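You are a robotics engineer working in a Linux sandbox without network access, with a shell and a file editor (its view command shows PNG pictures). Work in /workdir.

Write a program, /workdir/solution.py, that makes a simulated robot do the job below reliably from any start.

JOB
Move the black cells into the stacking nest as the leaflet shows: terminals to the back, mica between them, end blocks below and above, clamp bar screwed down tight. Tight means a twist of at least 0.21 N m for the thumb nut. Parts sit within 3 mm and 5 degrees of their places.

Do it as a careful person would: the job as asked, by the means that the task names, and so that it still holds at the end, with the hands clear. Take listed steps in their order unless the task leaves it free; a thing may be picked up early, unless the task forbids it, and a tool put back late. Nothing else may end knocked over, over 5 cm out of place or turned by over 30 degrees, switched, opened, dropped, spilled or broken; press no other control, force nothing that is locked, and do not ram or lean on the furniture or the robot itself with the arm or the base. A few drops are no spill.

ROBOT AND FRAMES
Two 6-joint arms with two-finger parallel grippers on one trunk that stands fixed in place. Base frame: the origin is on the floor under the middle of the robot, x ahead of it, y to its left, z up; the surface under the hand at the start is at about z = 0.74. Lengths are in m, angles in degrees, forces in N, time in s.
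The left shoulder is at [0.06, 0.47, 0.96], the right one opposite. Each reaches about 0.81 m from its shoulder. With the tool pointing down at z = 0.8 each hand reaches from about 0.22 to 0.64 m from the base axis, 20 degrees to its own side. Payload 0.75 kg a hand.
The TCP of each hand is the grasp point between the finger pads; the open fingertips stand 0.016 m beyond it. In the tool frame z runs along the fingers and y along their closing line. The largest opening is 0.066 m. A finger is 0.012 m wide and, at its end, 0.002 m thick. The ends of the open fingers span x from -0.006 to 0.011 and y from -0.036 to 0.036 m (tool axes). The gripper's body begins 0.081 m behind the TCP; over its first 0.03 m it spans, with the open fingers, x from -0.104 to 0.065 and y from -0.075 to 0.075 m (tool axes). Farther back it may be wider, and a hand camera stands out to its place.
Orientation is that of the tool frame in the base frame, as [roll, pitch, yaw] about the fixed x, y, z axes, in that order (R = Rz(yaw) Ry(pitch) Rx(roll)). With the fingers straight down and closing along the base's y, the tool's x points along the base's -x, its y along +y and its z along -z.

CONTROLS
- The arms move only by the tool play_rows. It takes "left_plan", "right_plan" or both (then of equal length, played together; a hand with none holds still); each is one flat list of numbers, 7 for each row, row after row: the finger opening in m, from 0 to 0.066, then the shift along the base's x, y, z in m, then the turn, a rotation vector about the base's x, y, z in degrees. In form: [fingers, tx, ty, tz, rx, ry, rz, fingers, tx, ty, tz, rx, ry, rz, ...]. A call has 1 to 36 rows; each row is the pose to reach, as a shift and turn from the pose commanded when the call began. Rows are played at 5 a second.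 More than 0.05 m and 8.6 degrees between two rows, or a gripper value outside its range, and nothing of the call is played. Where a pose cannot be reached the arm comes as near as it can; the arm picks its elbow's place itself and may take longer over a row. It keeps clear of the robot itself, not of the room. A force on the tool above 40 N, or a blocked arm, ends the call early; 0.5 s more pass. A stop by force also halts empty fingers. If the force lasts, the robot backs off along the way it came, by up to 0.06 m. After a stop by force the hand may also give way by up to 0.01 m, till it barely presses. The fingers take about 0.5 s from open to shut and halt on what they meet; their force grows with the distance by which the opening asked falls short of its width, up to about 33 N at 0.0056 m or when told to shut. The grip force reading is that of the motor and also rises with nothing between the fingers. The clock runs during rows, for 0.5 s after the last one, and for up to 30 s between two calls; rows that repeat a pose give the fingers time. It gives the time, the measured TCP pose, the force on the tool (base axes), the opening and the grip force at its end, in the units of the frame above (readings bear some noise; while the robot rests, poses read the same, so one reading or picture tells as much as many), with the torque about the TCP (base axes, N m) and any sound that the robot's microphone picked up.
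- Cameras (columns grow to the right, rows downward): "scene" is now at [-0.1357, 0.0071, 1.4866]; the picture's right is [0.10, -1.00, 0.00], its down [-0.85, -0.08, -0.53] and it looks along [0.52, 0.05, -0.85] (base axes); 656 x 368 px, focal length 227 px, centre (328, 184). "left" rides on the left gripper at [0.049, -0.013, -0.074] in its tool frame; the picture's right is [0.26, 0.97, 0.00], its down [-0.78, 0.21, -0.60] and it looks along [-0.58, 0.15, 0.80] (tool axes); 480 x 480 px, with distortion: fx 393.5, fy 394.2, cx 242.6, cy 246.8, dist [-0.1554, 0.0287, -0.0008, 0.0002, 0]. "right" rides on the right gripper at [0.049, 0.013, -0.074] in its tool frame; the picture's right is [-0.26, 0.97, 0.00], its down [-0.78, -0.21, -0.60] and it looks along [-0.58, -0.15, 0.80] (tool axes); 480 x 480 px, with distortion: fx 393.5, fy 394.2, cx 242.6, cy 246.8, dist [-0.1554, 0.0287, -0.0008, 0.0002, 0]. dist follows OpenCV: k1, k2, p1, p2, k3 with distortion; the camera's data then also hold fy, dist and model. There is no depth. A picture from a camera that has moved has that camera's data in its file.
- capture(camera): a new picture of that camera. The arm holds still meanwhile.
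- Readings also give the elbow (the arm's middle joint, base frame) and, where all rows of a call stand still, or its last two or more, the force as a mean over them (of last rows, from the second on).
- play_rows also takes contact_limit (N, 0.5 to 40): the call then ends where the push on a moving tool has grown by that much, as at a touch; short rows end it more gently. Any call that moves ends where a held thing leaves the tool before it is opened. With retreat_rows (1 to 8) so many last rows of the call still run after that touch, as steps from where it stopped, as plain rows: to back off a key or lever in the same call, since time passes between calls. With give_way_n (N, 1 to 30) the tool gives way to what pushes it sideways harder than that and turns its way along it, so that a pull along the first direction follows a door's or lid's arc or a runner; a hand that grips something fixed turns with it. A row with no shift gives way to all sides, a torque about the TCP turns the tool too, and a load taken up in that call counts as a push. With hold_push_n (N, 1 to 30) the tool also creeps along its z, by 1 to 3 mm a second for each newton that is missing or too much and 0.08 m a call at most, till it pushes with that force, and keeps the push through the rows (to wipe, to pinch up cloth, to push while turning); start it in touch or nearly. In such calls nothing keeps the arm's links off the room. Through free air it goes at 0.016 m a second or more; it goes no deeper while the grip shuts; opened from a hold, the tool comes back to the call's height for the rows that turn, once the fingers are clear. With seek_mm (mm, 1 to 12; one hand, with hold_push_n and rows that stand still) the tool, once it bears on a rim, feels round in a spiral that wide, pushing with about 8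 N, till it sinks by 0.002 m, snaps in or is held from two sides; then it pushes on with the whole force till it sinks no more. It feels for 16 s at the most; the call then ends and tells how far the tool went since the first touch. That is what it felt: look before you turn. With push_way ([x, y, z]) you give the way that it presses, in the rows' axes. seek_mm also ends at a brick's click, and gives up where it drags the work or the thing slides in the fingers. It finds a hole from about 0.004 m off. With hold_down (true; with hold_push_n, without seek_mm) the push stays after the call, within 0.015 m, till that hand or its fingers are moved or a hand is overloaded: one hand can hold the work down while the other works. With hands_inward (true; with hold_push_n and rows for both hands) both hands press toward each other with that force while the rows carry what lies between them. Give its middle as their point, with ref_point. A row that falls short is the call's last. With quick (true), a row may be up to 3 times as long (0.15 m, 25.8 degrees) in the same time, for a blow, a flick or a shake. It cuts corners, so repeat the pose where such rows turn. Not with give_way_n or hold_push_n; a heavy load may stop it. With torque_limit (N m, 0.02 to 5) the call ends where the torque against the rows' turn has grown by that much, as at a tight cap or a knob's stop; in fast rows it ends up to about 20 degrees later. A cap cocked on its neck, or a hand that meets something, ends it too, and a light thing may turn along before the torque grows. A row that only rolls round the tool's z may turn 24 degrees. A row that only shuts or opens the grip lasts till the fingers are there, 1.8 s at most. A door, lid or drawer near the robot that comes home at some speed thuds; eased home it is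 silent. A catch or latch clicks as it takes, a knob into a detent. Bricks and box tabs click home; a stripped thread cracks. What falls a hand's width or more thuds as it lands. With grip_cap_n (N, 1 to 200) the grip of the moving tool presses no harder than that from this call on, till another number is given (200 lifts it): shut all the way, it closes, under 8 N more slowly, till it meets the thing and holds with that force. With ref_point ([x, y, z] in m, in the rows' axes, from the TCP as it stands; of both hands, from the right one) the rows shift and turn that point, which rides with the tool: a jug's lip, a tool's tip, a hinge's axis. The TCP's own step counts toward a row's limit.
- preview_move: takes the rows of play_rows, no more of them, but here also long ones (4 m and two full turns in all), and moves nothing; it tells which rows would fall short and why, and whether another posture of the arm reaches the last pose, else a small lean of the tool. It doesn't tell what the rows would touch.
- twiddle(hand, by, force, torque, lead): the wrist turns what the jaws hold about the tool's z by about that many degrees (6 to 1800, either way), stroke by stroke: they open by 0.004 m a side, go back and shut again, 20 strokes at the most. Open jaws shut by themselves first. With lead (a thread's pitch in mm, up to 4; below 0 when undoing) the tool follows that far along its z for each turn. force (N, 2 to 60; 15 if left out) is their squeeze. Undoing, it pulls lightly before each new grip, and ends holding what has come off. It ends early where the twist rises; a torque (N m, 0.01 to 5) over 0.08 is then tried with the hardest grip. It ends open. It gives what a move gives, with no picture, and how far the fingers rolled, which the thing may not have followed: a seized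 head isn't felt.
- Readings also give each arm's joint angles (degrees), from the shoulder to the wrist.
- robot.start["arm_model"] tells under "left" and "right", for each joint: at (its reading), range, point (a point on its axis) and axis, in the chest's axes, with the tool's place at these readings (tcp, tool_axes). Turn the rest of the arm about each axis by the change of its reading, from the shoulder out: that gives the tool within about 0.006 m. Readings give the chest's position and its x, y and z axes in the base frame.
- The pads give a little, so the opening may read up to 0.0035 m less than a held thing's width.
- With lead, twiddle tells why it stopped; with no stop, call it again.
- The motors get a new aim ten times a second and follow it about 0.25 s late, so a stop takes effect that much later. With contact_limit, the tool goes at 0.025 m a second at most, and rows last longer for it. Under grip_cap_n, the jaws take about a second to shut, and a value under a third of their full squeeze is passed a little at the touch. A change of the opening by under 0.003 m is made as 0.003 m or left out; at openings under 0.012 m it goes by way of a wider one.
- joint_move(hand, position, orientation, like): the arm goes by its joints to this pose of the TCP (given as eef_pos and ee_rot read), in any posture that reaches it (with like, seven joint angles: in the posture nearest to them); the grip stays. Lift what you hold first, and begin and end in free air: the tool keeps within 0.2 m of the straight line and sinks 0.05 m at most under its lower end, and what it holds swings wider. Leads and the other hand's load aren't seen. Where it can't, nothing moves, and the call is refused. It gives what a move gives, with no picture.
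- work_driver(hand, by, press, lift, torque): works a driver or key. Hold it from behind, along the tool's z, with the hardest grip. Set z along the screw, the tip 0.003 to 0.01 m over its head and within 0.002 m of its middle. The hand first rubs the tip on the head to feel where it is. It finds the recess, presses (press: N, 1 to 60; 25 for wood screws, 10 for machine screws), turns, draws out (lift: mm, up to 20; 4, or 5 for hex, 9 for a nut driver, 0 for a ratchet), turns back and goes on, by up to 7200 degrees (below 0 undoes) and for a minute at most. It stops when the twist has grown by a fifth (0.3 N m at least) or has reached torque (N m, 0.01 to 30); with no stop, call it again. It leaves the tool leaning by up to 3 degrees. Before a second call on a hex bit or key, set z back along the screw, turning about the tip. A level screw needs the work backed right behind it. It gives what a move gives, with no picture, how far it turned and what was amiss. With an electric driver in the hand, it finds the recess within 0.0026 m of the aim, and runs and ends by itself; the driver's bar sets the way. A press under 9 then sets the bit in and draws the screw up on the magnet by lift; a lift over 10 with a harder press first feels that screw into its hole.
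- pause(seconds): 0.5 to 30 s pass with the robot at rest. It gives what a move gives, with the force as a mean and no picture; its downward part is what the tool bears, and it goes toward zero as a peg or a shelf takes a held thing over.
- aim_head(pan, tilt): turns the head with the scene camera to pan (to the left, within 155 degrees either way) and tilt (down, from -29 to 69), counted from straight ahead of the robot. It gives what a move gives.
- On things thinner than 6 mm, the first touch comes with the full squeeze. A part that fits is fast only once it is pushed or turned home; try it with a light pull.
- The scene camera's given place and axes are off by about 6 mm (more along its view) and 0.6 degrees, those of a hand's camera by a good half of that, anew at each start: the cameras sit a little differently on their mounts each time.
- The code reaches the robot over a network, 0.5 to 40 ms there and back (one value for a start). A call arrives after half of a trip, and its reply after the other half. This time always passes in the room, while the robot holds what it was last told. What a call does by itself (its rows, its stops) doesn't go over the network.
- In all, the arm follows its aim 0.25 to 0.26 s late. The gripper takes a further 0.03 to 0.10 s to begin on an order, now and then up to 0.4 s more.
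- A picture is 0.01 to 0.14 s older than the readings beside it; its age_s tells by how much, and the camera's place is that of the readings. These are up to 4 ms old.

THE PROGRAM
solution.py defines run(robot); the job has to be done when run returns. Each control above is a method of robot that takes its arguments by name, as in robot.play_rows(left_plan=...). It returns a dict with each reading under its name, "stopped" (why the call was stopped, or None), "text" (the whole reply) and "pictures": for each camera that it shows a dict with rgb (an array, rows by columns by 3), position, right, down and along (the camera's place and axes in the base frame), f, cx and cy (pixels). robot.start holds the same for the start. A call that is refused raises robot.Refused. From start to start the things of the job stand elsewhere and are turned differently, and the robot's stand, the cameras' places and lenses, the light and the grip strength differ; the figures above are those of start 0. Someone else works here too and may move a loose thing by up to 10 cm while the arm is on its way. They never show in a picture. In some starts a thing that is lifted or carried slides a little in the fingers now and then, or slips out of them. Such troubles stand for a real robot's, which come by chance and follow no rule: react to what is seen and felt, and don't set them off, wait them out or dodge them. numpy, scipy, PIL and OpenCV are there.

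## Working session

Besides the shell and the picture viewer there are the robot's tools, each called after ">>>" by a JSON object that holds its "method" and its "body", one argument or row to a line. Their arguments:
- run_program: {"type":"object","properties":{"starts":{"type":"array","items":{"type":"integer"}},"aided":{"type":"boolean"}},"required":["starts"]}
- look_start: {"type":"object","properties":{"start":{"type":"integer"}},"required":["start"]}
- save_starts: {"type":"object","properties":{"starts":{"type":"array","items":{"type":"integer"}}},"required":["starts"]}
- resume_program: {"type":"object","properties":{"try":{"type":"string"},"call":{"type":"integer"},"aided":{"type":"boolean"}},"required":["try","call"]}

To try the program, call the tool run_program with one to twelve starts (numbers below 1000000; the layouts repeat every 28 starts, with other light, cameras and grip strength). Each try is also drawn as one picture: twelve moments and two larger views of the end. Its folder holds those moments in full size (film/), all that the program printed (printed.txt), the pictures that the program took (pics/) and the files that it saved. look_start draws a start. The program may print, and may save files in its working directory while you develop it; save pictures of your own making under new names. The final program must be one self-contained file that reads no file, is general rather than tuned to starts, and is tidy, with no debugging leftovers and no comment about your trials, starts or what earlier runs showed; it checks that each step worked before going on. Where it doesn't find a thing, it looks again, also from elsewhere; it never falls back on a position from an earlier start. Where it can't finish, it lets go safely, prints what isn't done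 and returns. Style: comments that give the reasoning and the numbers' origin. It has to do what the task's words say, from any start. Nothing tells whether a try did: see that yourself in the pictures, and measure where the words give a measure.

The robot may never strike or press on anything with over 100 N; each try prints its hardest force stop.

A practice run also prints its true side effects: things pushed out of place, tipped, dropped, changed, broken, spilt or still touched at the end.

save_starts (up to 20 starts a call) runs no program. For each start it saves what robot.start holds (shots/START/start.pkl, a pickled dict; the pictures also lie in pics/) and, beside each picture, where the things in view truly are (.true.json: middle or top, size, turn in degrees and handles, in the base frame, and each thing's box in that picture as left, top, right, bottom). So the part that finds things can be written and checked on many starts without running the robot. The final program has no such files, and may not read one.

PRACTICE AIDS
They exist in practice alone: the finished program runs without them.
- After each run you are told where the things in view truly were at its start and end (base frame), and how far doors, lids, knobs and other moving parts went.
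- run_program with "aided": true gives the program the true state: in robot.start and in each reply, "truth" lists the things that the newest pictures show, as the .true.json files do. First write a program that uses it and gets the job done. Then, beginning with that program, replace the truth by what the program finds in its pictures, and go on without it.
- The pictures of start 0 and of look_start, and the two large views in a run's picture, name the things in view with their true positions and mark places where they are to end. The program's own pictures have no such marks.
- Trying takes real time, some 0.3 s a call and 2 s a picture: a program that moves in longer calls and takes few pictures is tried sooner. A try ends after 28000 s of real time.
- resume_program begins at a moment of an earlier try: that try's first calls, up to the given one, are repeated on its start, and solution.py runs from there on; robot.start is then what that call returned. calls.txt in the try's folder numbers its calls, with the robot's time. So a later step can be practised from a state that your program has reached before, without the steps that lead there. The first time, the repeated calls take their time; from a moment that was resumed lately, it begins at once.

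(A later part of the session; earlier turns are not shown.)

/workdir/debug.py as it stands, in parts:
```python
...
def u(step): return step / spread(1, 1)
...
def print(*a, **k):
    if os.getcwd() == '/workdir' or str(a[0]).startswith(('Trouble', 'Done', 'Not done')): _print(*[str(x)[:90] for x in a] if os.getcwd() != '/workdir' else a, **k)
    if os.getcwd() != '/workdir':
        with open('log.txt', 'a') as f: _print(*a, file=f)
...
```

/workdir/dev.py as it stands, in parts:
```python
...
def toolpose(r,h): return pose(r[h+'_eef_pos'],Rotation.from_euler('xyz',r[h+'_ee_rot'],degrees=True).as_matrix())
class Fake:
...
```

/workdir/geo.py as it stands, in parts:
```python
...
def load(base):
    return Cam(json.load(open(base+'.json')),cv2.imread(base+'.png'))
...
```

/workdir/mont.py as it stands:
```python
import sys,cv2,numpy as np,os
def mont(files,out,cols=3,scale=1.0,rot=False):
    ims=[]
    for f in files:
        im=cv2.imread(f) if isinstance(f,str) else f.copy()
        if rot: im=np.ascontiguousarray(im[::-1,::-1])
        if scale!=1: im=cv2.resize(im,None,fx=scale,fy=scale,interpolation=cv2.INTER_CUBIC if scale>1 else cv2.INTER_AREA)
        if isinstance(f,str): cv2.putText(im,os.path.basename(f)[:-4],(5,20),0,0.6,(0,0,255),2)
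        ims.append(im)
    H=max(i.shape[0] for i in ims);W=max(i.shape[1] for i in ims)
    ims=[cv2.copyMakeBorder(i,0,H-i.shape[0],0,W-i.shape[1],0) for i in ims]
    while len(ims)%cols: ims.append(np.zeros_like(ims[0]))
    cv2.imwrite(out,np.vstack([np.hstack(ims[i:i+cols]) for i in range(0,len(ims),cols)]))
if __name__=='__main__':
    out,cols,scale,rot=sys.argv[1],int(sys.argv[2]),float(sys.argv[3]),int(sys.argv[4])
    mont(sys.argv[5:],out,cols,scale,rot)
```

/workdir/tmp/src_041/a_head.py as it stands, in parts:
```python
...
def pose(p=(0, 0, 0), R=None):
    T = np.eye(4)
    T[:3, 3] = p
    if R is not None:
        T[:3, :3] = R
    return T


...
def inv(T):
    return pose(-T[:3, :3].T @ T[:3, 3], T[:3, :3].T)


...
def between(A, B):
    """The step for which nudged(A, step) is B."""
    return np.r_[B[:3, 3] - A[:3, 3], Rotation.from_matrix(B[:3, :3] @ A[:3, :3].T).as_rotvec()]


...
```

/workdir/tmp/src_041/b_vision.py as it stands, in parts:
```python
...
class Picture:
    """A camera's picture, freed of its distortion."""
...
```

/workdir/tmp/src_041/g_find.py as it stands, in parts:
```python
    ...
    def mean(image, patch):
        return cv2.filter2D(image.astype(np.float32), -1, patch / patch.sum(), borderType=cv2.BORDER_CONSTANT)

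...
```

```bash
cd /workdir && sed -n '790,826p;918,930p' runs/041_start143/log.txt | cut -c1-170; echo; grep -h twists runs/041_start*/log.txt
```

```text
  look217 c840 right fix 413/428 d=[-1.2  0.5  1.   0.2  0.   0. ] | 46/53 d=[ 0.   0.1  0.1 -0.   0.   0. ]
    nut [0.0, -96.9, 174.0, -0.0, 0.0, 0.0] 0.7931034482758621
  look218 c844 right fix 380/386 d=[-0.1 -0.4  0.2 -0.1 -0.   0. ] | 61/63 d=[ 0.   0.1  0.1 -0.   0.   0. ]
    nut [0.0, -96.9, 174.1, -0.0, 0.0, 0.0] 0.8970588235294118
    stroke 0 0 F[-8.6, -9.5, 4.1] T[0.22, -0.02, 0.07]  [ 6.9 -7.3  0.3] 22 22
  look219 c853 right fix 420/441 d=[-0.2  0.3 -0.   0.1  0.1 -0. ] | 50/57 d=[-0.   0.1 -0.  -0.   0.   0. ]
    nut [-0.0, -96.9, 173.6, -0.0, 0.0, 0.0] 0.8064516129032258
    stroke 1 0 F[-9.7, -11.8, 3.7] T[0.14, 0.05, 0.1]  [ 4.2 -4.3  0.2] 22 22
    stroke 2 0 F[-10.5, -11.0, 1.8] T[0.2, 0.05, 0.02]  [ 0.9 -0.1 -0.2] 22 22
    stroke 3 0 F[-11.3, -12.4, 0.1] T[0.22, -0.1, 0.02]  [ 0.4  0.2 -0.3] 22 22
    stroke 4 0 F[-11.4, -12.7, 0.1] T[0.3, 0.07, 0.02]  [0.2 0.1 0.1] 22 22
  look220 c879 right fix 381/391 d=[ 0.3 -0.2  0.   0.  -0.   0. ] | 63/64 d=[ 0.1  0.1 -0.2 -0.1  0.   0. ]
    nut [0.1, -96.9, 171.5, -0.1, 0.0, 0.0] 0.9130434782608695
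    stroke 5 0 F[-9.1, -10.1, -0.3] T[0.32, -0.05, 0.08]  [ 1.1 -0.5  0.2] 22 22
    stroke 6 0 F[-5.9, -7.5, 0.5] T[0.06, 0.14, -0.02]  [ 1.3 -1.1  0.2] 22 22
    stroke 7 0 F[-8.1, -10.2, 0.1] T[0.08, 0.09, 0.06]  [-1.3  1.5  0.4] 22 22
    stroke 8 0 F[-8.4, -10.0, 0.3] T[0.12, 0.02, 0.1]  [0.4 0.5 0.1] 22 22
  look221 c903 right fix 351/359 d=[-0.  -0.2  0.1 -0.   0.1 -0. ] | 65/69 d=[ 0.   0.3  0.  -0.1 -0.   0. ]
    nut [0.0, -96.7, 169.7, -0.1, -0.0, 0.0] 0.8783783783783784
    stroke 9 0 F[-9.9, -11.7, 0.2] T[0.04, -0.08, 0.0]  [-0.3  1.2  0.2] 22 22
    stroke 10 0 F[-11.7, -12.9, -0.7] T[0.15, 0.06, 0.0]  [-1.8  1.3  0.3] 22 22
    stroke 11 0 F[-9.3, -10.9, 1.8] T[0.08, -0.14, 0.06]  [ 1.2 -1.1 -0. ] 22 22
    stroke 12 0 F[-9.1, -10.1, 0.3] T[0.23, -0.12, 0.04]  [ 1.1 -0.6  0.1] 22 22
  look222 c924 right fix 359/375 d=[-0.1 -0.1  0.   0.  -0.   0.1] | 62/69 d=[ 0.1  0.3 -0.1 -0.1 -0.   0. ]
    nut [0.1, -96.7, 167.7, -0.1, -0.0, 0.0] 0.8378378378378378
    stroke 13 0 F[-12.1, -11.9, 1.8] T[0.12, -0.03, -0.01]  [-5.2  6.8 -0.2] 22 22
  look223 c933 right fix 363/391 d=[-0.1 -0.   0.3 -0.   0.1 -0.1] | 61/62 d=[ 0.   0.2  0.2 -0.1 -0.   0. ]
    nut [0.0, -96.8, 167.5, -0.1, -0.0, 0.0] 0.9104477611940298
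    stroke 14 5 F[12.6, 14.6, -1.5] T[0.03, 0.09, 0.04]  [ 0.1 -0.3  0.4] 10 22
    stroke 15 4 F[16.1, 15.9, 0.0] T[0.06, 0.02, 0.03]  [ 0.7 -1.2  0.4] 10 22
    stroke 16 3 F[18.2, 17.6, -0.2] T[0.07, 0.02, 0.03]  [ 1.1 -0.3  0.4] 10 22
  look224 c951 right fix 348/372 d=[ 0.4 -0.  -0.1  0.1 -0.  -0. ] | 67/71 d=[ 0.1  0.2 -0.8 -0.1 -0.   0. ]
    nut [0.1, -96.8, 166.7, -0.1, -0.0, 0.0] 0.881578947368421
    stroke 17 2 F[12.7, 13.3, -5.2] T[0.25, -0.19, 0.03]  [-0.1 -0.2  0.7] 10 22
    twists [0.04, 0.05, 0.06, 0.05, 0.06, 0.04, 0.11]
    stroke 18 1 F[9.2, 9.0, 0.5] T[-0.02, 0.22, 0.11]  [ 0.1 -0.   0.2] 7 22
    STOP F[-1.2, -0.2, -4.2] T[-0.01, -0.18, -0.36] stopped in row 8 (right hand): the torque grew by the amount asked; the commanded pose is now the measured one
    STOP F[-4.4, -2.4, 0.2] T[-0.01, -0.11, -0.07] stopped in row 4 (right hand): the held thing left the tool; the commanded pose is now the measured one
    stroke 3 3 F[4.8, 4.3, -1.0] T[-0.1, 0.05, 0.04]  [-7.  -6.2  3.3] 4 22
  look245 c1107 right fix 356/372 d=[ 0.1 -0.  -0.1 -0.  -0.   0. ] | 54/62 d=[-0.   0.2  0.1 -0.  -0.   0. ]
    nut [-0.0, -96.8, 166.4, -0.0, -0.0, 0.0] 0.8059701492537313
    stroke 4 2 F[-7.9, -8.9, 4.0] T[-0.11, 0.36, 0.16]  [-7.8 -8.7 -0.1] 10 22
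  look246 c1115 right fix 362/376 d=[ 0.   0.  -0.1  0.   0.  -0. ] | 56/63 d=[-0.   0.2 -0.1 -0.1 -0.   0. ]
    nut [-0.0, -96.8, 166.4, -0.1, -0.0, 0.0] 0.8235294117647058
    twists [0.41, 0.32, 0.23, 0.24, 0.51, 0.61, 0.47]
    stroke 5 1 F[-3.0, -7.9, 4.5] T[-0.3, 0.05, 0.47]  [-1.1 -4.7  0.3] 7 22
CHECKPOINT 16 call 1127 t=1557.5,2170.1 cpu=331
Done: the stack is built and clamped.

    twists [0.11, 0.16, 0.41, 0.37, 0.21, 0.36, 0.45]
    twists [0.39, 0.52, 0.41, 0.22, 0.24, 0.31, 0.5]
    twists [0.36, 0.31, 0.17, 0.29, 0.48, 0.48, 0.48]
    twists [0.04, 0.05, 0.06, 0.05, 0.06, 0.04, 0.11]
    twists [0.41, 0.32, 0.23, 0.24, 0.51, 0.61, 0.47]
    twists [0.56, 0.47, 0.33, 0.25, 0.32, 0.52, 0.5]
    twists [0.39, 0.34, 0.26, 0.29, 0.49, 0.51, 0.39]
    twists [0.27, 0.19, 0.24, 0.5, 0.48, 0.26, 0.29]
    twists [0.56, 0.38, 0.31, 0.09, 0.26, 0.52, 0.34]
    twists [0.23, 0.07, 0.16, 0.41, 0.33, 0.18, 0.23]
    twists [0.18, 0.31, 0.44, 0.32, 0.21, 0.22, 0.22]
    twists [0.35, 0.31, 0.16, 0.35, 0.4, 0.53, 0.35]
    twists [0.38, 0.26, 0.4, 0.45, 0.43, 0.39, 0.24]
    twists [0.31, 0.24, 0.06, 0.35, 0.5, 0.39, 0.36]
    twists [0.24, 0.34, 0.36, 0.36, 0.26, 0.07, 0.4]
    twists [0.45, 0.34, 0.2, 0.17, 0.39, 0.46, 0.43]
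    twists [0.07, 0.4, 0.5, 0.43, 0.26, 0.2, 0.34]
    twists [0.33, 0.25, 0.02, 0.28, 0.45, 0.43, 0.19]
    twists [0.34, 0.5, 0.39, 0.3, 0.21, 0.26, 0.38]
    twists [0.17, 0.34, 0.46, 0.33, 0.23, 0.09, 0.36]
    twists [0.34, 0.07, 0.32, 0.33, 0.38, 0.43, 0.32]
```

```bash
cd /workdir && sed -n '684,790p' runs/041_start154/log.txt | grep -v -E "^  look" | cut -c1-170
```

```text
CHECKPOINT 15 call 750 t=1507.5,869.2 cpu=359
    take nut right lean-15.0 tilt0.0 yaw-96.0 x-0.0 al0.0 d0.0 off [ 2.   0.7 29.2  0.1  0.3  1.1]
    take nut right lean-15.0 tilt0.0 yaw-96.0 x-0.0 al-0.0 d0.0 off [ 1.5  4.2 25.6  0.7  0.5  0.1]
    take nut right lean-15.0 tilt0.0 yaw-96.0 x-0.0 al0.0 d0.0 off [ 0.6  1.7 18.7  0.1  0.2  0.2]
    at grip [0.6 1.1 1.  0.1 0.  0. ] touch False F[0.9, 1.0, -2.4] T[0.0, -0.06, 0.05] 
    opening 0.0285 33.1
    held lean-14.1 tilt-1.4 yaw0.4 x0.2 al1.3 d0.7 at [-97.2, 10.6, 45.2, -0.6, 2.6, -95.8] 0.0285
    to seat 0.0 [  0.   0.   0.   0. 300.] fall 1
    held lean-14.2 tilt-1.4 yaw0.4 x0.1 al1.3 d0.8 at [1.2, -98.3, 197.2, 0.2, 0.6, -60.3] 0.0285
    held lean-14.1 tilt-1.4 yaw0.4 x0.1 al1.3 d0.8 at [-0.8, -95.0, 185.3, -0.1, 0.1, -59.8] 0.0285
    held lean-14.1 tilt-1.4 yaw0.4 x0.1 al1.3 d0.8 at [-0.6, -94.7, 187.8, 0.1, 0.1, -59.8] 0.0285
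    held lean-14.1 tilt-1.4 yaw0.4 x0.1 al1.3 d0.8 at [-0.5, -94.7, 188.4, 0.2, 0.1, -59.8] 0.0285
    held lean-14.1 tilt-1.4 yaw0.4 x0.1 al1.3 d0.8 at [-0.4, -94.7, 189.0, 0.3, 0.2, -59.9] 0.0285
    held lean-14.1 tilt-1.4 yaw0.4 x0.1 al1.3 d0.8 at [-0.5, -94.9, 189.8, 0.3, 0.2, -59.9] 0.0285
    held lean-14.1 tilt-1.4 yaw0.4 x0.1 al1.3 d0.8 at [-0.3, -95.2, 186.8, 0.0, 0.1, -60.1] 0.0285
    held lean-14.1 tilt-1.4 yaw0.4 x0.1 al1.3 d0.9 at [-0.2, -95.2, 186.9, 0.1, 0.0, -60.1] 0.0285
    held lean-14.1 tilt-1.4 yaw0.4 x0.1 al1.3 d0.9 at [0.1, -95.0, 187.8, 0.2, 0.1, -60.1] 0.0285
    held lean-14.1 tilt-1.4 yaw0.4 x0.1 al1.3 d0.9 at [1.1, -94.4, 186.1, 0.3, -0.0, -59.8] 0.0285
    held lean-14.1 tilt-1.4 yaw0.4 x0.1 al1.3 d0.9 at [0.1, -95.6, 185.3, -0.1, -0.1, -60.1] 0.0285
      lower [ 2.   0.1  6.4  0.2 -0.5 -0.1] F[4.7, 4.6, 1.1] T[-0.1, 0.06, 0.0] 
      lower [ 2.6  0.6  5.1  0.4 -0.6 -0.1] F[0.0, 1.0, 10.4] T[-0.15, 0.1, 0.0] 
      lower [ 2.9  0.6  5.   0.5 -0.7 -0.1] F[2.8, 2.2, 12.0] T[-0.09, 0.11, 0.01] 
    held lean-14.1 tilt-1.4 yaw0.4 x0.2 al1.4 d0.9 at [2.9, -94.3, 180.5, 1.0, 0.2, -60.1] 0.0285
    entered -1 5 [ 2.8  2.7  5.   0.6 -0.7 -0.1]
    caught
    held lean-14.1 tilt-1.4 yaw0.4 x0.2 al1.4 d0.9 at [-0.0, -95.7, 183.6, -0.2, 0.1, -59.8] 0.0285
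      lower [ 1.3  0.2  5.1  0.3 -0.5  0.2] F[5.6, 4.3, 4.5] T[-0.03, 0.15, 0.0] 
      lower [ 1.5  0.3  4.8  0.3 -0.7  0.1] F[2.1, 1.7, 11.6] T[-0.08, 0.15, -0.03] 
      lower [ 1.5  0.2  4.8  0.5 -0.8  0.2] F[4.2, 3.8, 11.7] T[-0.08, 0.04, -0.01] 
    held lean-14.1 tilt-1.4 yaw0.4 x0.2 al1.4 d0.9 at [1.8, -94.5, 180.5, 0.9, 0.1, -59.8] 0.0285
    entered -1 5 [ 1.7  2.5  5.   0.5 -0.7  0.2]
    caught
    lay nut [-110.0, -50.0, 9.0, 0.0, -0.0, -150.0] [1.2]
    held lean-14.1 tilt-1.4 yaw0.4 x0.2 al1.5 d0.9 at [-109.9, -45.9, 38.7, -0.8, 0.4, -150.4] 0.0285
    held lean-16.5 tilt-1.5 yaw0.4 x0.2 al1.5 d0.9 at [-108.3, -48.3, 18.7, -2.3, 0.3, -149.9] 0.0285
    held lean-16.5 tilt-1.6 yaw0.4 x0.1 al1.5 d0.9 at [-108.4, -49.5, 19.7, 0.1, -0.0, -150.0] 0.0285
      lower [-0.9 -0.3 -1.1 -0.2  0.1 -0.1] F[-3.8, -4.7, 3.3] T[0.09, -0.01, -0.07] 
    laid [-111.0, -50.4, 8.0, 0.1, -0.2, -150.1] F[-3.8, -4.7, 3.3] T[0.09, -0.01, -0.07] 
    rests [-111.0, -49.2, 7.5, -0.5, 0.2, -149.1] 0.93
    take nut right lean-15.0 tilt0.0 yaw12.0 x0.0 al0.0 d0.0 off [ 1.1  2.  32.2  0.3  0.7  0. ]
    take nut right lean-15.0 tilt0.0 yaw12.0 x0.0 al0.0 d0.0 off [ 1.   1.3 18.3  0.2  0.3  0.2]
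    at grip [-0.4  1.3 -2.  -0.   0.2  0.4] touch False F[2.2, 5.9, -2.8] T[-0.12, -0.01, 0.01] 
    opening 0.0285 33.0
    held lean-17.8 tilt-0.8 yaw0.4 x0.0 al-0.4 d-1.6 at [-107.5, -47.6, 42.6, -3.2, 0.6, -136.6] 0.0285
    to seat 0.0 [0. 0. 0. 0. 0.] fall 1
    held lean-17.8 tilt-0.8 yaw0.4 x-0.1 al-0.4 d-1.7 at [-0.0, -97.7, 195.8, -0.2, -0.4, 0.7] 0.0281
    held lean-17.8 tilt-0.8 yaw0.4 x-0.1 al-0.3 d-1.7 at [-0.6, -95.8, 185.4, 0.2, 0.2, -0.0] 0.0281
    held lean-17.8 tilt-0.8 yaw0.4 x-0.1 al-0.3 d-1.7 at [-0.7, -95.8, 185.0, 0.2, 0.2, -0.0] 0.0281
    held lean-17.8 tilt-0.8 yaw0.4 x-0.1 al-0.3 d-1.7 at [-1.6, -95.8, 186.6, -0.1, 0.5, 0.1] 0.0281
    held lean-17.8 tilt-0.8 yaw0.4 x-0.1 al-0.3 d-1.7 at [-0.1, -95.3, 187.3, 0.1, 0.0, -0.1] 0.0281
    held lean-17.8 tilt-0.8 yaw0.4 x-0.1 al-0.3 d-1.7 at [-0.5, -95.8, 185.3, -0.0, 0.1, 0.1] 0.0281
    held lean-17.8 tilt-0.8 yaw0.4 x-0.1 al-0.3 d-1.7 at [-0.6, -95.8, 185.6, 0.0, 0.1, 0.0] 0.0281
    held lean-17.8 tilt-0.8 yaw0.4 x-0.1 al-0.3 d-1.7 at [-0.9, -96.1, 185.4, -0.0, 0.1, 0.0] 0.0281
      lower [ 0.7 -0.3  5.4  0.4 -0.8 -0.2] F[6.8, 6.3, 2.4] T[-0.05, 0.07, 0.05] 
      lower [ 1.5  0.2  5.1  0.5 -0.9  0.2] F[-2.7, -2.5, 4.8] T[-0.1, 0.06, -0.01] 
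      lower [ 1.7  0.3  5.2  0.4 -0.7  0.2] F[-5.3, -4.3, 5.1] T[0.0, -0.06, -0.05] 
    held lean-17.8 tilt-0.8 yaw0.4 x-0.1 al-0.3 d-1.7 at [1.0, -95.2, 180.8, 0.4, -0.7, 0.2] 0.0281
    entered -1 5 [ 0.9  1.8  5.3  0.4 -0.6  0.2]
    caught
    held lean-17.8 tilt-0.8 yaw0.4 x-0.1 al-0.3 d-1.7 at [-1.4, -94.5, 187.0, 0.2, 0.0, 0.1] 0.0281
    held lean-17.7 tilt-0.8 yaw0.4 x-0.1 al-0.3 d-1.7 at [-0.3, -94.6, 189.5, 0.3, -0.1, -0.2] 0.0281
    held lean-17.7 tilt-0.8 yaw0.4 x-0.1 al-0.3 d-1.7 at [-1.3, -95.5, 185.6, -0.0, 0.2, 0.1] 0.0281
      lower [ 2.   1.6  6.2  0.6 -0.7 -0. ] F[0.4, -0.3, 12.4] T[-0.13, 0.19, 0.04] 
      lower [ 2.1  1.7  6.3  0.7 -0.9 -0.1] F[4.9, 1.6, 11.5] T[-0.06, 0.12, 0.01] 
      lower [ 1.4  1.2  6.3  0.8 -0.7  0.2] F[-2.2, -1.2, 7.0] T[0.1, -0.12, -0.03] 
    held lean-17.7 tilt-0.8 yaw0.4 x-0.1 al-0.3 d-1.7 at [0.4, -94.7, 180.9, 0.7, -0.5, 0.2] 0.0281
    entered -1 5 [ 0.4  2.3  5.4  0.7 -0.5  0.2]
    caught
```

```bash
cd /workdir && sed -n '692,722p' runs/041_start154/log.txt | cut -c1-170 | grep look; cat > t14.py <<'E'
from dev import *
np.set_printoptions(precision=2)
LOG,SHOTS,BEFORE=pickle.load(open('runs/041_start154/log.pkl','rb'))
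for l in LOG:
    if l['arm']=='right' and 1535<l['t']<1580: print(round(l['t'],1),'start',l['start'],'goal-start',l['goal']-l['start'],'q-goal',l['q']-l['goal'],'aim-goal',l['aim']-l['goal'],l['way'])
E
python3 t14.py | cut -c1-260
```

```text
  look213 c767 right fix 149/184 d=[-0.1 -0.1 -0.5 -0.1 -0.1  0. ] | 54/56 d=[-0.1 -0.2 -1.   1.2  0.9  0.7]
  look214 c769 right fix 247/337 d=[ 0.6 -2.1  1.  -0.1 -0.1 -0.2] | 52/54 d=[-0.   0.   0.1  0.  -0.  -0. ]
  look215 c773 right fix 213/316 d=[ 0.2  0.1  0.   0.  -0.  -0. ] | 49/50 d=[ 0.  0.  0. -0.  0.  0.]
  look216 c775 right fix 227/321 d=[-0.  -0.2 -0.1 -0.   0.   0. ] | 50/50 d=[-0. -0.  0. -0.  0. -0.]
  look217 c777 right fix 229/323 d=[ 0.1 -0.1  0.1  0.  -0.  -0. ] | 50/50 d=[-0.  0.  0. -0.  0. -0.]
  look218 c779 right fix 231/323 d=[ 0.  -0.   0.1  0.   0.  -0. ] | 49/50 d=[-0. -0.  0. -0.  0. -0.]
  look219 c781 right fix 235/325 d=[-0.  -0.   0.1  0.   0.  -0. ] | 50/50 d=[ 0.  0. -0. -0.  0. -0.]
  look220 c783 right fix 233/325 d=[-0.1 -0.1 -0.1 -0.1 -0.   0.1] | 52/52 d=[-0. -0. -0. -0.  0. -0.]
  look221 c785 right fix 240/325 d=[ 0.1  0.  -0.2 -0.  -0.   0. ] | 53/53 d=[-0.  0.  0. -0.  0. -0.]
  look222 c787 right fix 237/325 d=[-0.1  0.1 -0.   0.   0.   0. ] | 54/54 d=[-0. -0.  0. -0.  0. -0.]
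  look223 c791 right fix 237/328 d=[ 0.2 -0.1  0.2 -0.  -0.  -0. ] | 52/54 d=[ 0.  0.  0. -0.  0.  0.]
  look224 c793 right fix 225/322 d=[-0.1 -0.  -0.2 -0.   0.  -0. ] | 53/54 d=[-0. -0. -0. -0.  0. -0.]
  look225 c797 right fix 242/334 d=[-0.  -0.2  0.1 -0.  -0.  -0. ] | 49/55 d=[-0.1 -0.1 -0.  -0.  -0.  -0. ]
1539.3 start [  57.47   69.48   34.69  -14.15   67.65 -111.78] goal-start [-16.66 -16.36   2.46   8.44   7.23 -56.09] q-goal [-0.32 -0.47  0.45  0.46 -0.2  -0.03] aim-goal [-0.11 -2.19 -0.62  0.45  0.06  0.06] [0 0 1 1 0 1]
1541.0 start [  40.6    53.1    36.81   -5.16   74.95 -167.82] goal-start [ 0.37  0.33  1.51 -0.58 -1.54  0.17] q-goal [ 0.06 -0.57  0.7   0.27 -0.72 -0.09] aim-goal [ 0.07 -0.2  -0.91  0.03  0.19  0.08] [1 1 1 0 0 1]
1541.9 start [  41.03   52.86   39.02   -5.47   72.68 -167.74] goal-start [-0.06  0.57 -0.7  -0.27  0.72  0.09] q-goal [ 0.05  0.12  0.65  0.05 -0.5  -0.11] aim-goal [ 0.11  0.2  -1.05 -0.15  0.2   0.08] [ 0  1  0  0  1 -1]
1542.8 start [  41.01   53.56   38.96   -5.69   72.9  -167.76] goal-start [-0.05 -0.12 -0.65 -0.05  0.5   0.11] q-goal [ 0.06 -0.04  0.18  0.04  0.03 -0.15] aim-goal [ 0.08 -1.88 -1.5  -0.15  0.55  0.08] [ 0  0  0 -1  1 -1]
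1544.5 start [  41.13   53.72   37.9    -5.61   73.68 -167.7 ] goal-start [-0.16 -0.3   0.44 -0.12 -0.23  0.03] q-goal [ 0.09 -0.21  0.02 -0.06  0.03  0.01] aim-goal [ 0.04 -1.85 -1.38 -0.16  0.68  0.1 ] [ 0  0  1 -1  0 -1]
1546.2 start [  41.15   53.55   37.75   -5.63   73.71 -167.68] goal-start [-0.17 -0.12  0.53 -0.1  -0.25  0.03] q-goal [ 0.08 -0.23 -0.02 -0.06  0.11 -0.02] aim-goal [-0.03 -1.86 -1.39 -0.16  0.66  0.08] [ 0 -1  1 -1  0 -1]
1547.9 start [  41.15   53.47   37.81   -5.64   73.67 -167.68] goal-start [-0.16 -0.01  0.44 -0.1  -0.17  0.01] q-goal [ 0.02 -0.4   0.17  0.04 -0.06 -0.07] aim-goal [-0.08 -1.89 -1.37 -0.15  0.62  0.1 ] [ 0 -1  1 -1 -1 -1]
1549.5 start [  41.15   53.41   37.83   -5.64   73.64 -167.66] goal-start [-0.16  0.06  0.41 -0.1  -0.14 -0.01] q-goal [ 0.01 -0.43  0.16  0.05 -0.02 -0.08] aim-goal [-0.1  -1.9  -1.49 -0.15  0.62  0.11] [ 0 -1  1 -1 -1 -1]
1551.2 start [  41.13   53.35   37.81   -5.63   73.69 -167.69] goal-start [-0.14  0.13  0.43 -0.12 -0.19  0.01] q-goal [ 0.01 -0.32  0.45 -0.06 -0.2   0.18] aim-goal [-0.1   0.11 -1.59 -0.13  0.62  0.11] [ 0  1  1 -1 -1 -1]
1552.8 start [  41.14   53.72   37.62   -5.73   73.82 -167.39] goal-start [-0.15 -0.22  0.55  0.01 -0.3  -0.23] q-goal [ 0.01 -0.32  0.42 -0.08 -0.15  0.11] aim-goal [-0.11 -1.7  -1.9  -0.16  0.58 -0.23] [ 0  0  1 -1  0  0]
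1554.5 start [  41.14   53.7    37.6    -5.75   73.83 -167.39] goal-start [-0.16 -0.22  0.55  0.03 -0.26 -0.22] q-goal [ 0.01 -0.2   0.04 -0.1   0.    0.07] aim-goal [-0.12 -1.48 -2.18 -0.17  0.68 -0.31] [ 0  0  1 -1  0  0]
1556.2 start [  41.11   53.61   37.61   -5.76   73.75 -167.41] goal-start [-0.15 -0.12  0.52  0.02 -0.17 -0.2 ] q-goal [ 0.03 -0.29 -0.23 -0.1  -0.04 -0.12] aim-goal [-0.13 -1.35 -2.2  -0.15  0.67 -0.36] [ 0  0  1 -1 -1  0]
1557.2 start [  40.99   53.2    37.91   -5.85   73.54 -167.74] goal-start [-0.03  0.29  0.23  0.1   0.04  0.12] q-goal [ 0.02  0.06 -0.56 -0.13  0.03 -0.32] aim-goal [-0.13  0.33 -2.03 -0.15  0.67 -0.36] [-1  1  1 -1 -1 -1]
1558.0 start [  40.99   53.55   37.58   -5.87   73.61 -167.93] goal-start [-0.02 -0.06  0.56  0.13 -0.03  0.32] q-goal [ 0.04  0.06 -0.01 -0.16 -0.3  -0.05] aim-goal [-0.13  0.33 -1.63 -0.15  0.67  0.14] [-1 -1  1 -1 -1  1]
1559.7 start [  41.1    53.93   37.41   -5.75   73.59 -167.67] goal-start [-0.14 -0.44  0.76  0.05 -0.02  0.06] q-goal [ 0.03 -0.05  0.15 -0.17  0.05  0.11] aim-goal [-0.15 -1.15 -1.61 -0.2   0.69  0.14] [ 0  0  1 -1 -1 -1]
1561.8 start [  41.09   53.94   37.43   -5.79   73.98 -167.45] goal-start [-0.13 -0.31  2.47  0.06 -2.3  -0.04] q-goal [-0.05 -0.15 -0.84 -0.19  0.46  0.02] aim-goal [-0.17 -1.17 -1.56 -0.16  0.59  0.02] [ 0  0  1 -1  0 -1]
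1562.9 start [  40.9    53.47   39.05   -5.92   72.14 -167.47] goal-start [ 0.05  0.15  0.84  0.19 -0.46 -0.02] q-goal [-0.09 -0.04 -0.78 -0.11  0.16 -0.02] aim-goal [ 0.03  0.28 -1.13  0.11  0.36  0.02] [ 1  1  1  1  0 -1]
1564.0 start [  40.87   53.58   39.11   -5.84   71.84 -167.51] goal-start [ 0.09  0.04  0.78  0.11 -0.16  0.02] q-goal [-0.13 -0.17 -0.5  -0.04 -0.21 -0.05] aim-goal [ 0.03  0.28 -1.13  0.11  0.36  0.02] [ 1 -1  1 -1 -1 -1]
1565.8 start [  40.97   53.72   38.95   -5.74   71.56 -167.39] goal-start [ 0.   -0.09 -1.33  0.03  1.41 -0.1 ] q-goal [-0.17  0.08  0.53  0.27 -0.38 -0.09] aim-goal [ 0.01  0.27 -1.47  0.1   0.46  0.02] [-1 -1  0 -1  1 -1]
1566.7 start [  40.81   53.71   38.16   -5.44   72.59 -167.57] goal-start [ 0.13 -0.2  -0.04 -0.22  0.97 -0.09] q-goal [-0.07  0.15 -0.28  0.01  0.07  0.25] aim-goal [ 0.03 -1.07 -1.96 -0.18  0.64  0.19] [ 1  0 -1  0  1 -1]
1567.6 start [  40.87   53.66   37.83   -5.64   73.64 -167.41] goal-start [ 0.07 -0.15  0.28 -0.01 -0.07 -0.25] q-goal [-0.1   0.12 -0.26  0.1   0.05 -0.09] aim-goal [ 0.08 -1.17 -1.12 -0.18  0.64 -0.27] [ 1  0  1 -1 -1  0]
1568.5 start [  40.84   53.63   37.85   -5.56   73.62 -167.75] goal-start [ 0.1  -0.12  0.26 -0.1  -0.05  0.09] q-goal [-0.08  0.18  0.06  0.02  0.09 -0.23] aim-goal [ 0.15 -1.17 -0.93 -0.18  0.64 -0.27] [ 1 -1  1 -1 -1 -1]
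1570.4 start [  40.99   53.95   37.74   -5.51   73.71 -167.86] goal-start [-0.04 -0.33  2.18 -0.21 -2.04  0.33] q-goal [-0.06 -0.34 -0.25 -0.03 -0.02 -0.25] aim-goal [ 0.14 -1.31 -0.97 -0.19  0.33  0.18] [-1  0  1  0  0  1]
1571.5 start [  40.89   53.28   39.68   -5.75   71.65 -167.78] goal-start [0.06 0.34 0.25 0.03 0.02 0.25] q-goal [-0.02 -0.44  0.02 -0.2  -0.35 -0.13] aim-goal [ 0.2   0.27 -0.84 -0.19  0.33  0.3 ] [ 1  1  1 -1 -1  1]
1572.6 start [  40.93   53.18   39.94   -5.91   71.32 -167.67] goal-start [ 0.02  0.44 -0.02  0.2   0.35  0.13] q-goal [-0.04 -0.65  0.43 -0.14 -0.77 -0.15] aim-goal [ 0.2   0.27 -0.84  0.12  0.54  0.3 ] [-1  1 -1  1  1 -1]
1574.4 start [  41.03   53.43   39.45   -5.78   71.35 -167.61] goal-start [-0.   -0.1  -1.31  0.03  1.4  -0.1 ] q-goal [-0.12  0.58  0.09  0.32 -0.13  0.34] aim-goal [ 0.12  0.56 -1.61  0.15  0.52  0.49] [-1 -1  0 -1  1 -1]
```

```bash
cd /workdir && cat > t15.py <<'E'
from dev import *
np.set_printoptions(precision=2)
ns=sorted(int(os.path.basename(d)) for d in glob.glob('shots/*'))
print(ns)
for h in ('left','right'):
    M=[inv(toolpose(Fake(n).start,h))@Picture(Fake(n).start['pictures'][h]).T for n in ns]
    D=np.array([u(between(M[0],m)) for m in M]); print(h,D.mean(0),D.std(0),abs(D-D.mean(0)).max(0))
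s=Fake(0).start; print({k:v for k,v in s.items() if k not in('pictures','arm_model','text')}); print({k:v for k,v in s['pictures']['right'].items() if k!='rgb'})
E
python3 t15.py; sed -n 1,14p runs/041_start154/calls.txt | cut -c1-200; ls runs/041_start154/pics | head -5; cat runs/041_start154/pics/$(ls runs/041_start154/pics | grep json | sed -n 30p)
```

```text
[0, 1, 2, 3, 4, 5, 6, 7, 8, 9, 10, 11, 12, 13, 14, 15, 16, 17, 18, 19, 20, 21, 22, 23, 24, 25, 26, 27]
left [ 0.26  0.06  0.11  0.09  0.07 -0.07] [0.35 0.4  0.13 0.05 0.07 0.07] [0.67 0.66 0.35 0.15 0.16 0.19]
right [-0.54 -0.13  0.06  0.08  0.08 -0.11] [0.48 0.51 0.21 0.05 0.06 0.06] [0.92 0.86 0.42 0.13 0.13 0.17]
{'stopped': None, 't': 0.0, 'left_eef_pos': [0.3259, 0.1359, 1.0336], 'left_ee_rot': [179.3, -0.5, 179.8], 'left_contact_force': [-0.7, 0.1, 0.6], 'left_torque': [0.0, -0.04, 0.0], 'left_opening': 0.0659, 'left_grip_force': 0.1, 'left_joint angles': [51.5, 14.0, 0.0, 76.7, 0.0, 90.3, 51.2], 'left_elbow': [0.1408, 0.368, 1.2371], 'right_eef_pos': [0.26, -0.1247, 1.1051], 'right_ee_rot': [-179.3, -0.6, -179.7], 'right_contact_force': [0.6, -0.1, 0.4], 'right_torque': [-0.02, 0.02, 0.04], 'right_opening': 0.0659, 'right_grip_force': 0.0, 'right_joint angles': [59.8, 9.4, 0.0, 69.3, 0.2, 102.2, 59.6], 'right_elbow': [0.114, -0.3771, 1.246], 'chest position': [-0.0002, 0.0001, 0.96], 'chest axes': [[1.0, 0.0, 0.0], [0.0, 1.0, 0.0], [0.0, 0.0, 1.0]], 'head pan, tilt': [5.7, 58.3]}
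{'position': array([ 0.21, -0.11,  1.18]), 'right': array([ 0.25,  0.97, -0.01]), 'down': array([ 0.78, -0.2 ,  0.59]), 'along': array([ 0.57, -0.16, -0.81]), 'f': 393.5, 'cx': 242.6, 'cy': 246.8, 'fy': 394.2, 'dist': array([-0.16,  0.03, -0.  ,  0.  ,  0.  ]), 'model': 'radial', 'age_s': 0.092}
1 0.7 s joint_move
2 1.5 s joint_move
3 6.2 s play_rows
4 10.7 s play_rows
5 11.8 s aim_head
6 11.8 s capture
7 24.8 s play_rows
8 24.8 s capture
9 29.3 s play_rows
10 33.0 s play_rows
11 33.0 s capture
12 36.7 s play_rows
13 36.7 s capture
14 40.8 s play_rows
000_left.json
000_left.png
000_right.json
000_right.png
000_scene.json
{"position": [0.4139, -0.0693, 0.878], "right": [-0.9629, -0.2479, -0.1069], "down": [-0.27, 0.8885, 0.3711], "along": [0.0029, 0.3862, -0.9224], "f": 393.5, "cx": 242.6, "cy": 246.8, "fy": 394.2, "dist": [-0.1554, 0.0287, -0.0008, 0.0002, 0], "model": "radial", "age_s": 0.11}
```

```bash
cd /workdir && cat > t16.py <<'E'
from dev import *
np.set_printoptions(precision=2)
for run in sorted(glob.glob('runs/041_start*')):
    before=pickle.load(open(run+'/log.pkl','rb'))[2]
    pics=[p for p in sorted(glob.glob(run+'/pics/*.json'),key=lambda p:int(os.path.basename(p).split('_')[0])) if 'scene' not in p and '/000_' not in p and 'true' not in p]
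    D=[[],[]]
    for (n,st,a,f,un,cal),p in zip(before,pics):
        arm=pickle.loads(st)['arms'][a]; d=json.load(open(p))
        uu,_,vt=np.linalg.svd(np.array([d['right'],d['down'],d['along']]).T); T=pose(d['position'],uu@vt)
        D[a].append(u(between(arm['told_mount'],inv(arm['read'])@T)))
    c=open(run+'/log.txt').read().count('caught')
    for a in (0,1):
        X=np.array(D[a]); print(run[5:],a,len(X),'mean',np.median(X,0),'sd',1.48*np.median(abs(X-np.median(X,0)),0),'max',abs(X).max(0)[:3],'caught',c)
E
python3 t16.py
```

```text
041_start141 0 76 mean [ 0.    0.39  0.38  0.05  0.01 -0.03] sd [0.3  0.27 0.2  0.04 0.03 0.03] max [0.91 0.91 0.79] caught 0
041_start141 1 94 mean [ 0.65 -1.01 -0.15  0.    0.13  0.03] sd [0.36 0.49 0.17 0.08 0.06 0.02] max [1.6  1.59 1.04] caught 0
041_start143 0 145 mean [ 0.65  0.1   0.    0.    0.05 -0.03] sd [0.27 0.47 0.17 0.07 0.05 0.04] max [1.12 1.11 0.41] caught 7
041_start143 1 96 mean [-0.29 -0.17  1.22  0.13  0.16 -0.03] sd [0.25 0.47 0.18 0.06 0.05 0.04] max [0.73 1.45 2.23] caught 7
041_start148 0 91 mean [-0.45  0.16 -0.34 -0.14  0.13 -0.02] sd [0.19 0.45 0.17 0.03 0.05 0.04] max [1.05 0.83 0.93] caught 1
041_start148 1 74 mean [ 0.08  0.81 -0.03 -0.2  -0.07 -0.01] sd [0.21 0.22 0.22 0.04 0.04 0.03] max [1.47 1.38 0.47] caught 1
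041_start152 0 234 mean [-0.59  0.3  -0.3  -0.1  -0.07 -0.02] sd [0.52 0.39 0.17 0.05 0.09 0.04] max [1.62 1.42 0.83] caught 0
041_start152 1 97 mean [ 1.   -1.51 -2.93 -0.15  0.06  0.  ] sd [0.54 0.47 0.17 0.04 0.06 0.04] max [2.06 2.26 3.41] caught 0
041_start153 0 202 mean [ 0.87 -0.35  0.39 -0.11  0.1  -0.06] sd [0.25 0.53 0.14 0.05 0.12 0.04] max [1.85 1.15 0.98] caught 8
041_start153 1 36 mean [-0.94 -0.88  0.26 -0.17 -0.11 -0.05] sd [0.41 0.21 0.28 0.05 0.04 0.02] max [1.54 1.25 0.72] caught 8
041_start154 0 147 mean [ 0.88  1.24  0.14 -0.21  0.1   0.04] sd [0.34 0.26 0.27 0.04 0.04 0.04] max [1.43 1.81 0.83] caught 8
041_start154 1 285 mean [ 0.85 -1.59  0.28  0.13  0.04  0.01] sd [0.46 0.29 0.22 0.04 0.04 0.03] max [1.53 2.19 0.81] caught 8
041_start155 0 105 mean [ 0.36 -0.7  -0.19 -0.   -0.01  0.01] sd [0.23 0.55 0.13 0.07 0.04 0.03] max [1.15 1.21 0.55] caught 2
041_start155 1 105 mean [-1.41 -0.83 -0.13  0.04  0.02  0.03] sd [0.43 0.33 0.25 0.04 0.03 0.04] max [2.03 1.29 0.76] caught 2
041_start157 0 77 mean [-0.12  0.14 -0.06 -0.17 -0.04 -0.01] sd [0.22 0.21 0.13 0.04 0.04 0.03] max [0.66 0.45 0.36] caught 0
041_start157 1 52 mean [ 0.24 -0.55  0.23  0.1   0.05  0.02] sd [0.18 0.16 0.24 0.04 0.03 0.03] max [0.82 0.94 0.65] caught 0
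041_start158 0 124 mean [ 0.23  0.74  0.07 -0.27  0.1  -0.07] sd [0.78 0.22 0.22 0.05 0.1  0.03] max [1.27 1.42 0.8 ] caught 5
041_start158 1 67 mean [ 0.58 -0.03  0.37 -0.11 -0.16  0.04] sd [0.6  0.19 0.19 0.04 0.05 0.04] max [1.4  1.33 0.96] caught 5
041_start160 0 119 mean [-0.47  0.05 -0.17  0.05  0.   -0.04] sd [0.23 0.47 0.14 0.09 0.07 0.04] max [0.93 0.95 0.52] caught 1
041_start160 1 55 mean [0.73 0.19 0.88 0.27 0.05 0.01] sd [0.24 0.21 0.22 0.06 0.04 0.02] max [1.47 1.17 1.42] caught 1
041_start164 0 189 mean [ 0.13  0.59 -0.15 -0.11 -0.03  0.03] sd [0.27 0.24 0.21 0.04 0.03 0.03] max [1.45 1.1  0.59] caught 0
041_start164 1 169 mean [-0.07  0.94  0.56 -0.11 -0.04 -0.  ] sd [0.38 0.3  0.18 0.04 0.03 0.04] max [0.96 1.46 1.09] caught 0
041_start166 0 183 mean [ 0.06 -0.85 -0.25  0.05  0.02  0.06] sd [0.32 0.26 0.22 0.05 0.04 0.04] max [1.14 1.33 0.73] caught 8
041_start166 1 51 mean [ 0.64  0.86  0.22  0.02 -0.07  0.01] sd [0.45 0.34 0.31 0.06 0.04 0.04] max [1.25 1.35 0.68] caught 8
```

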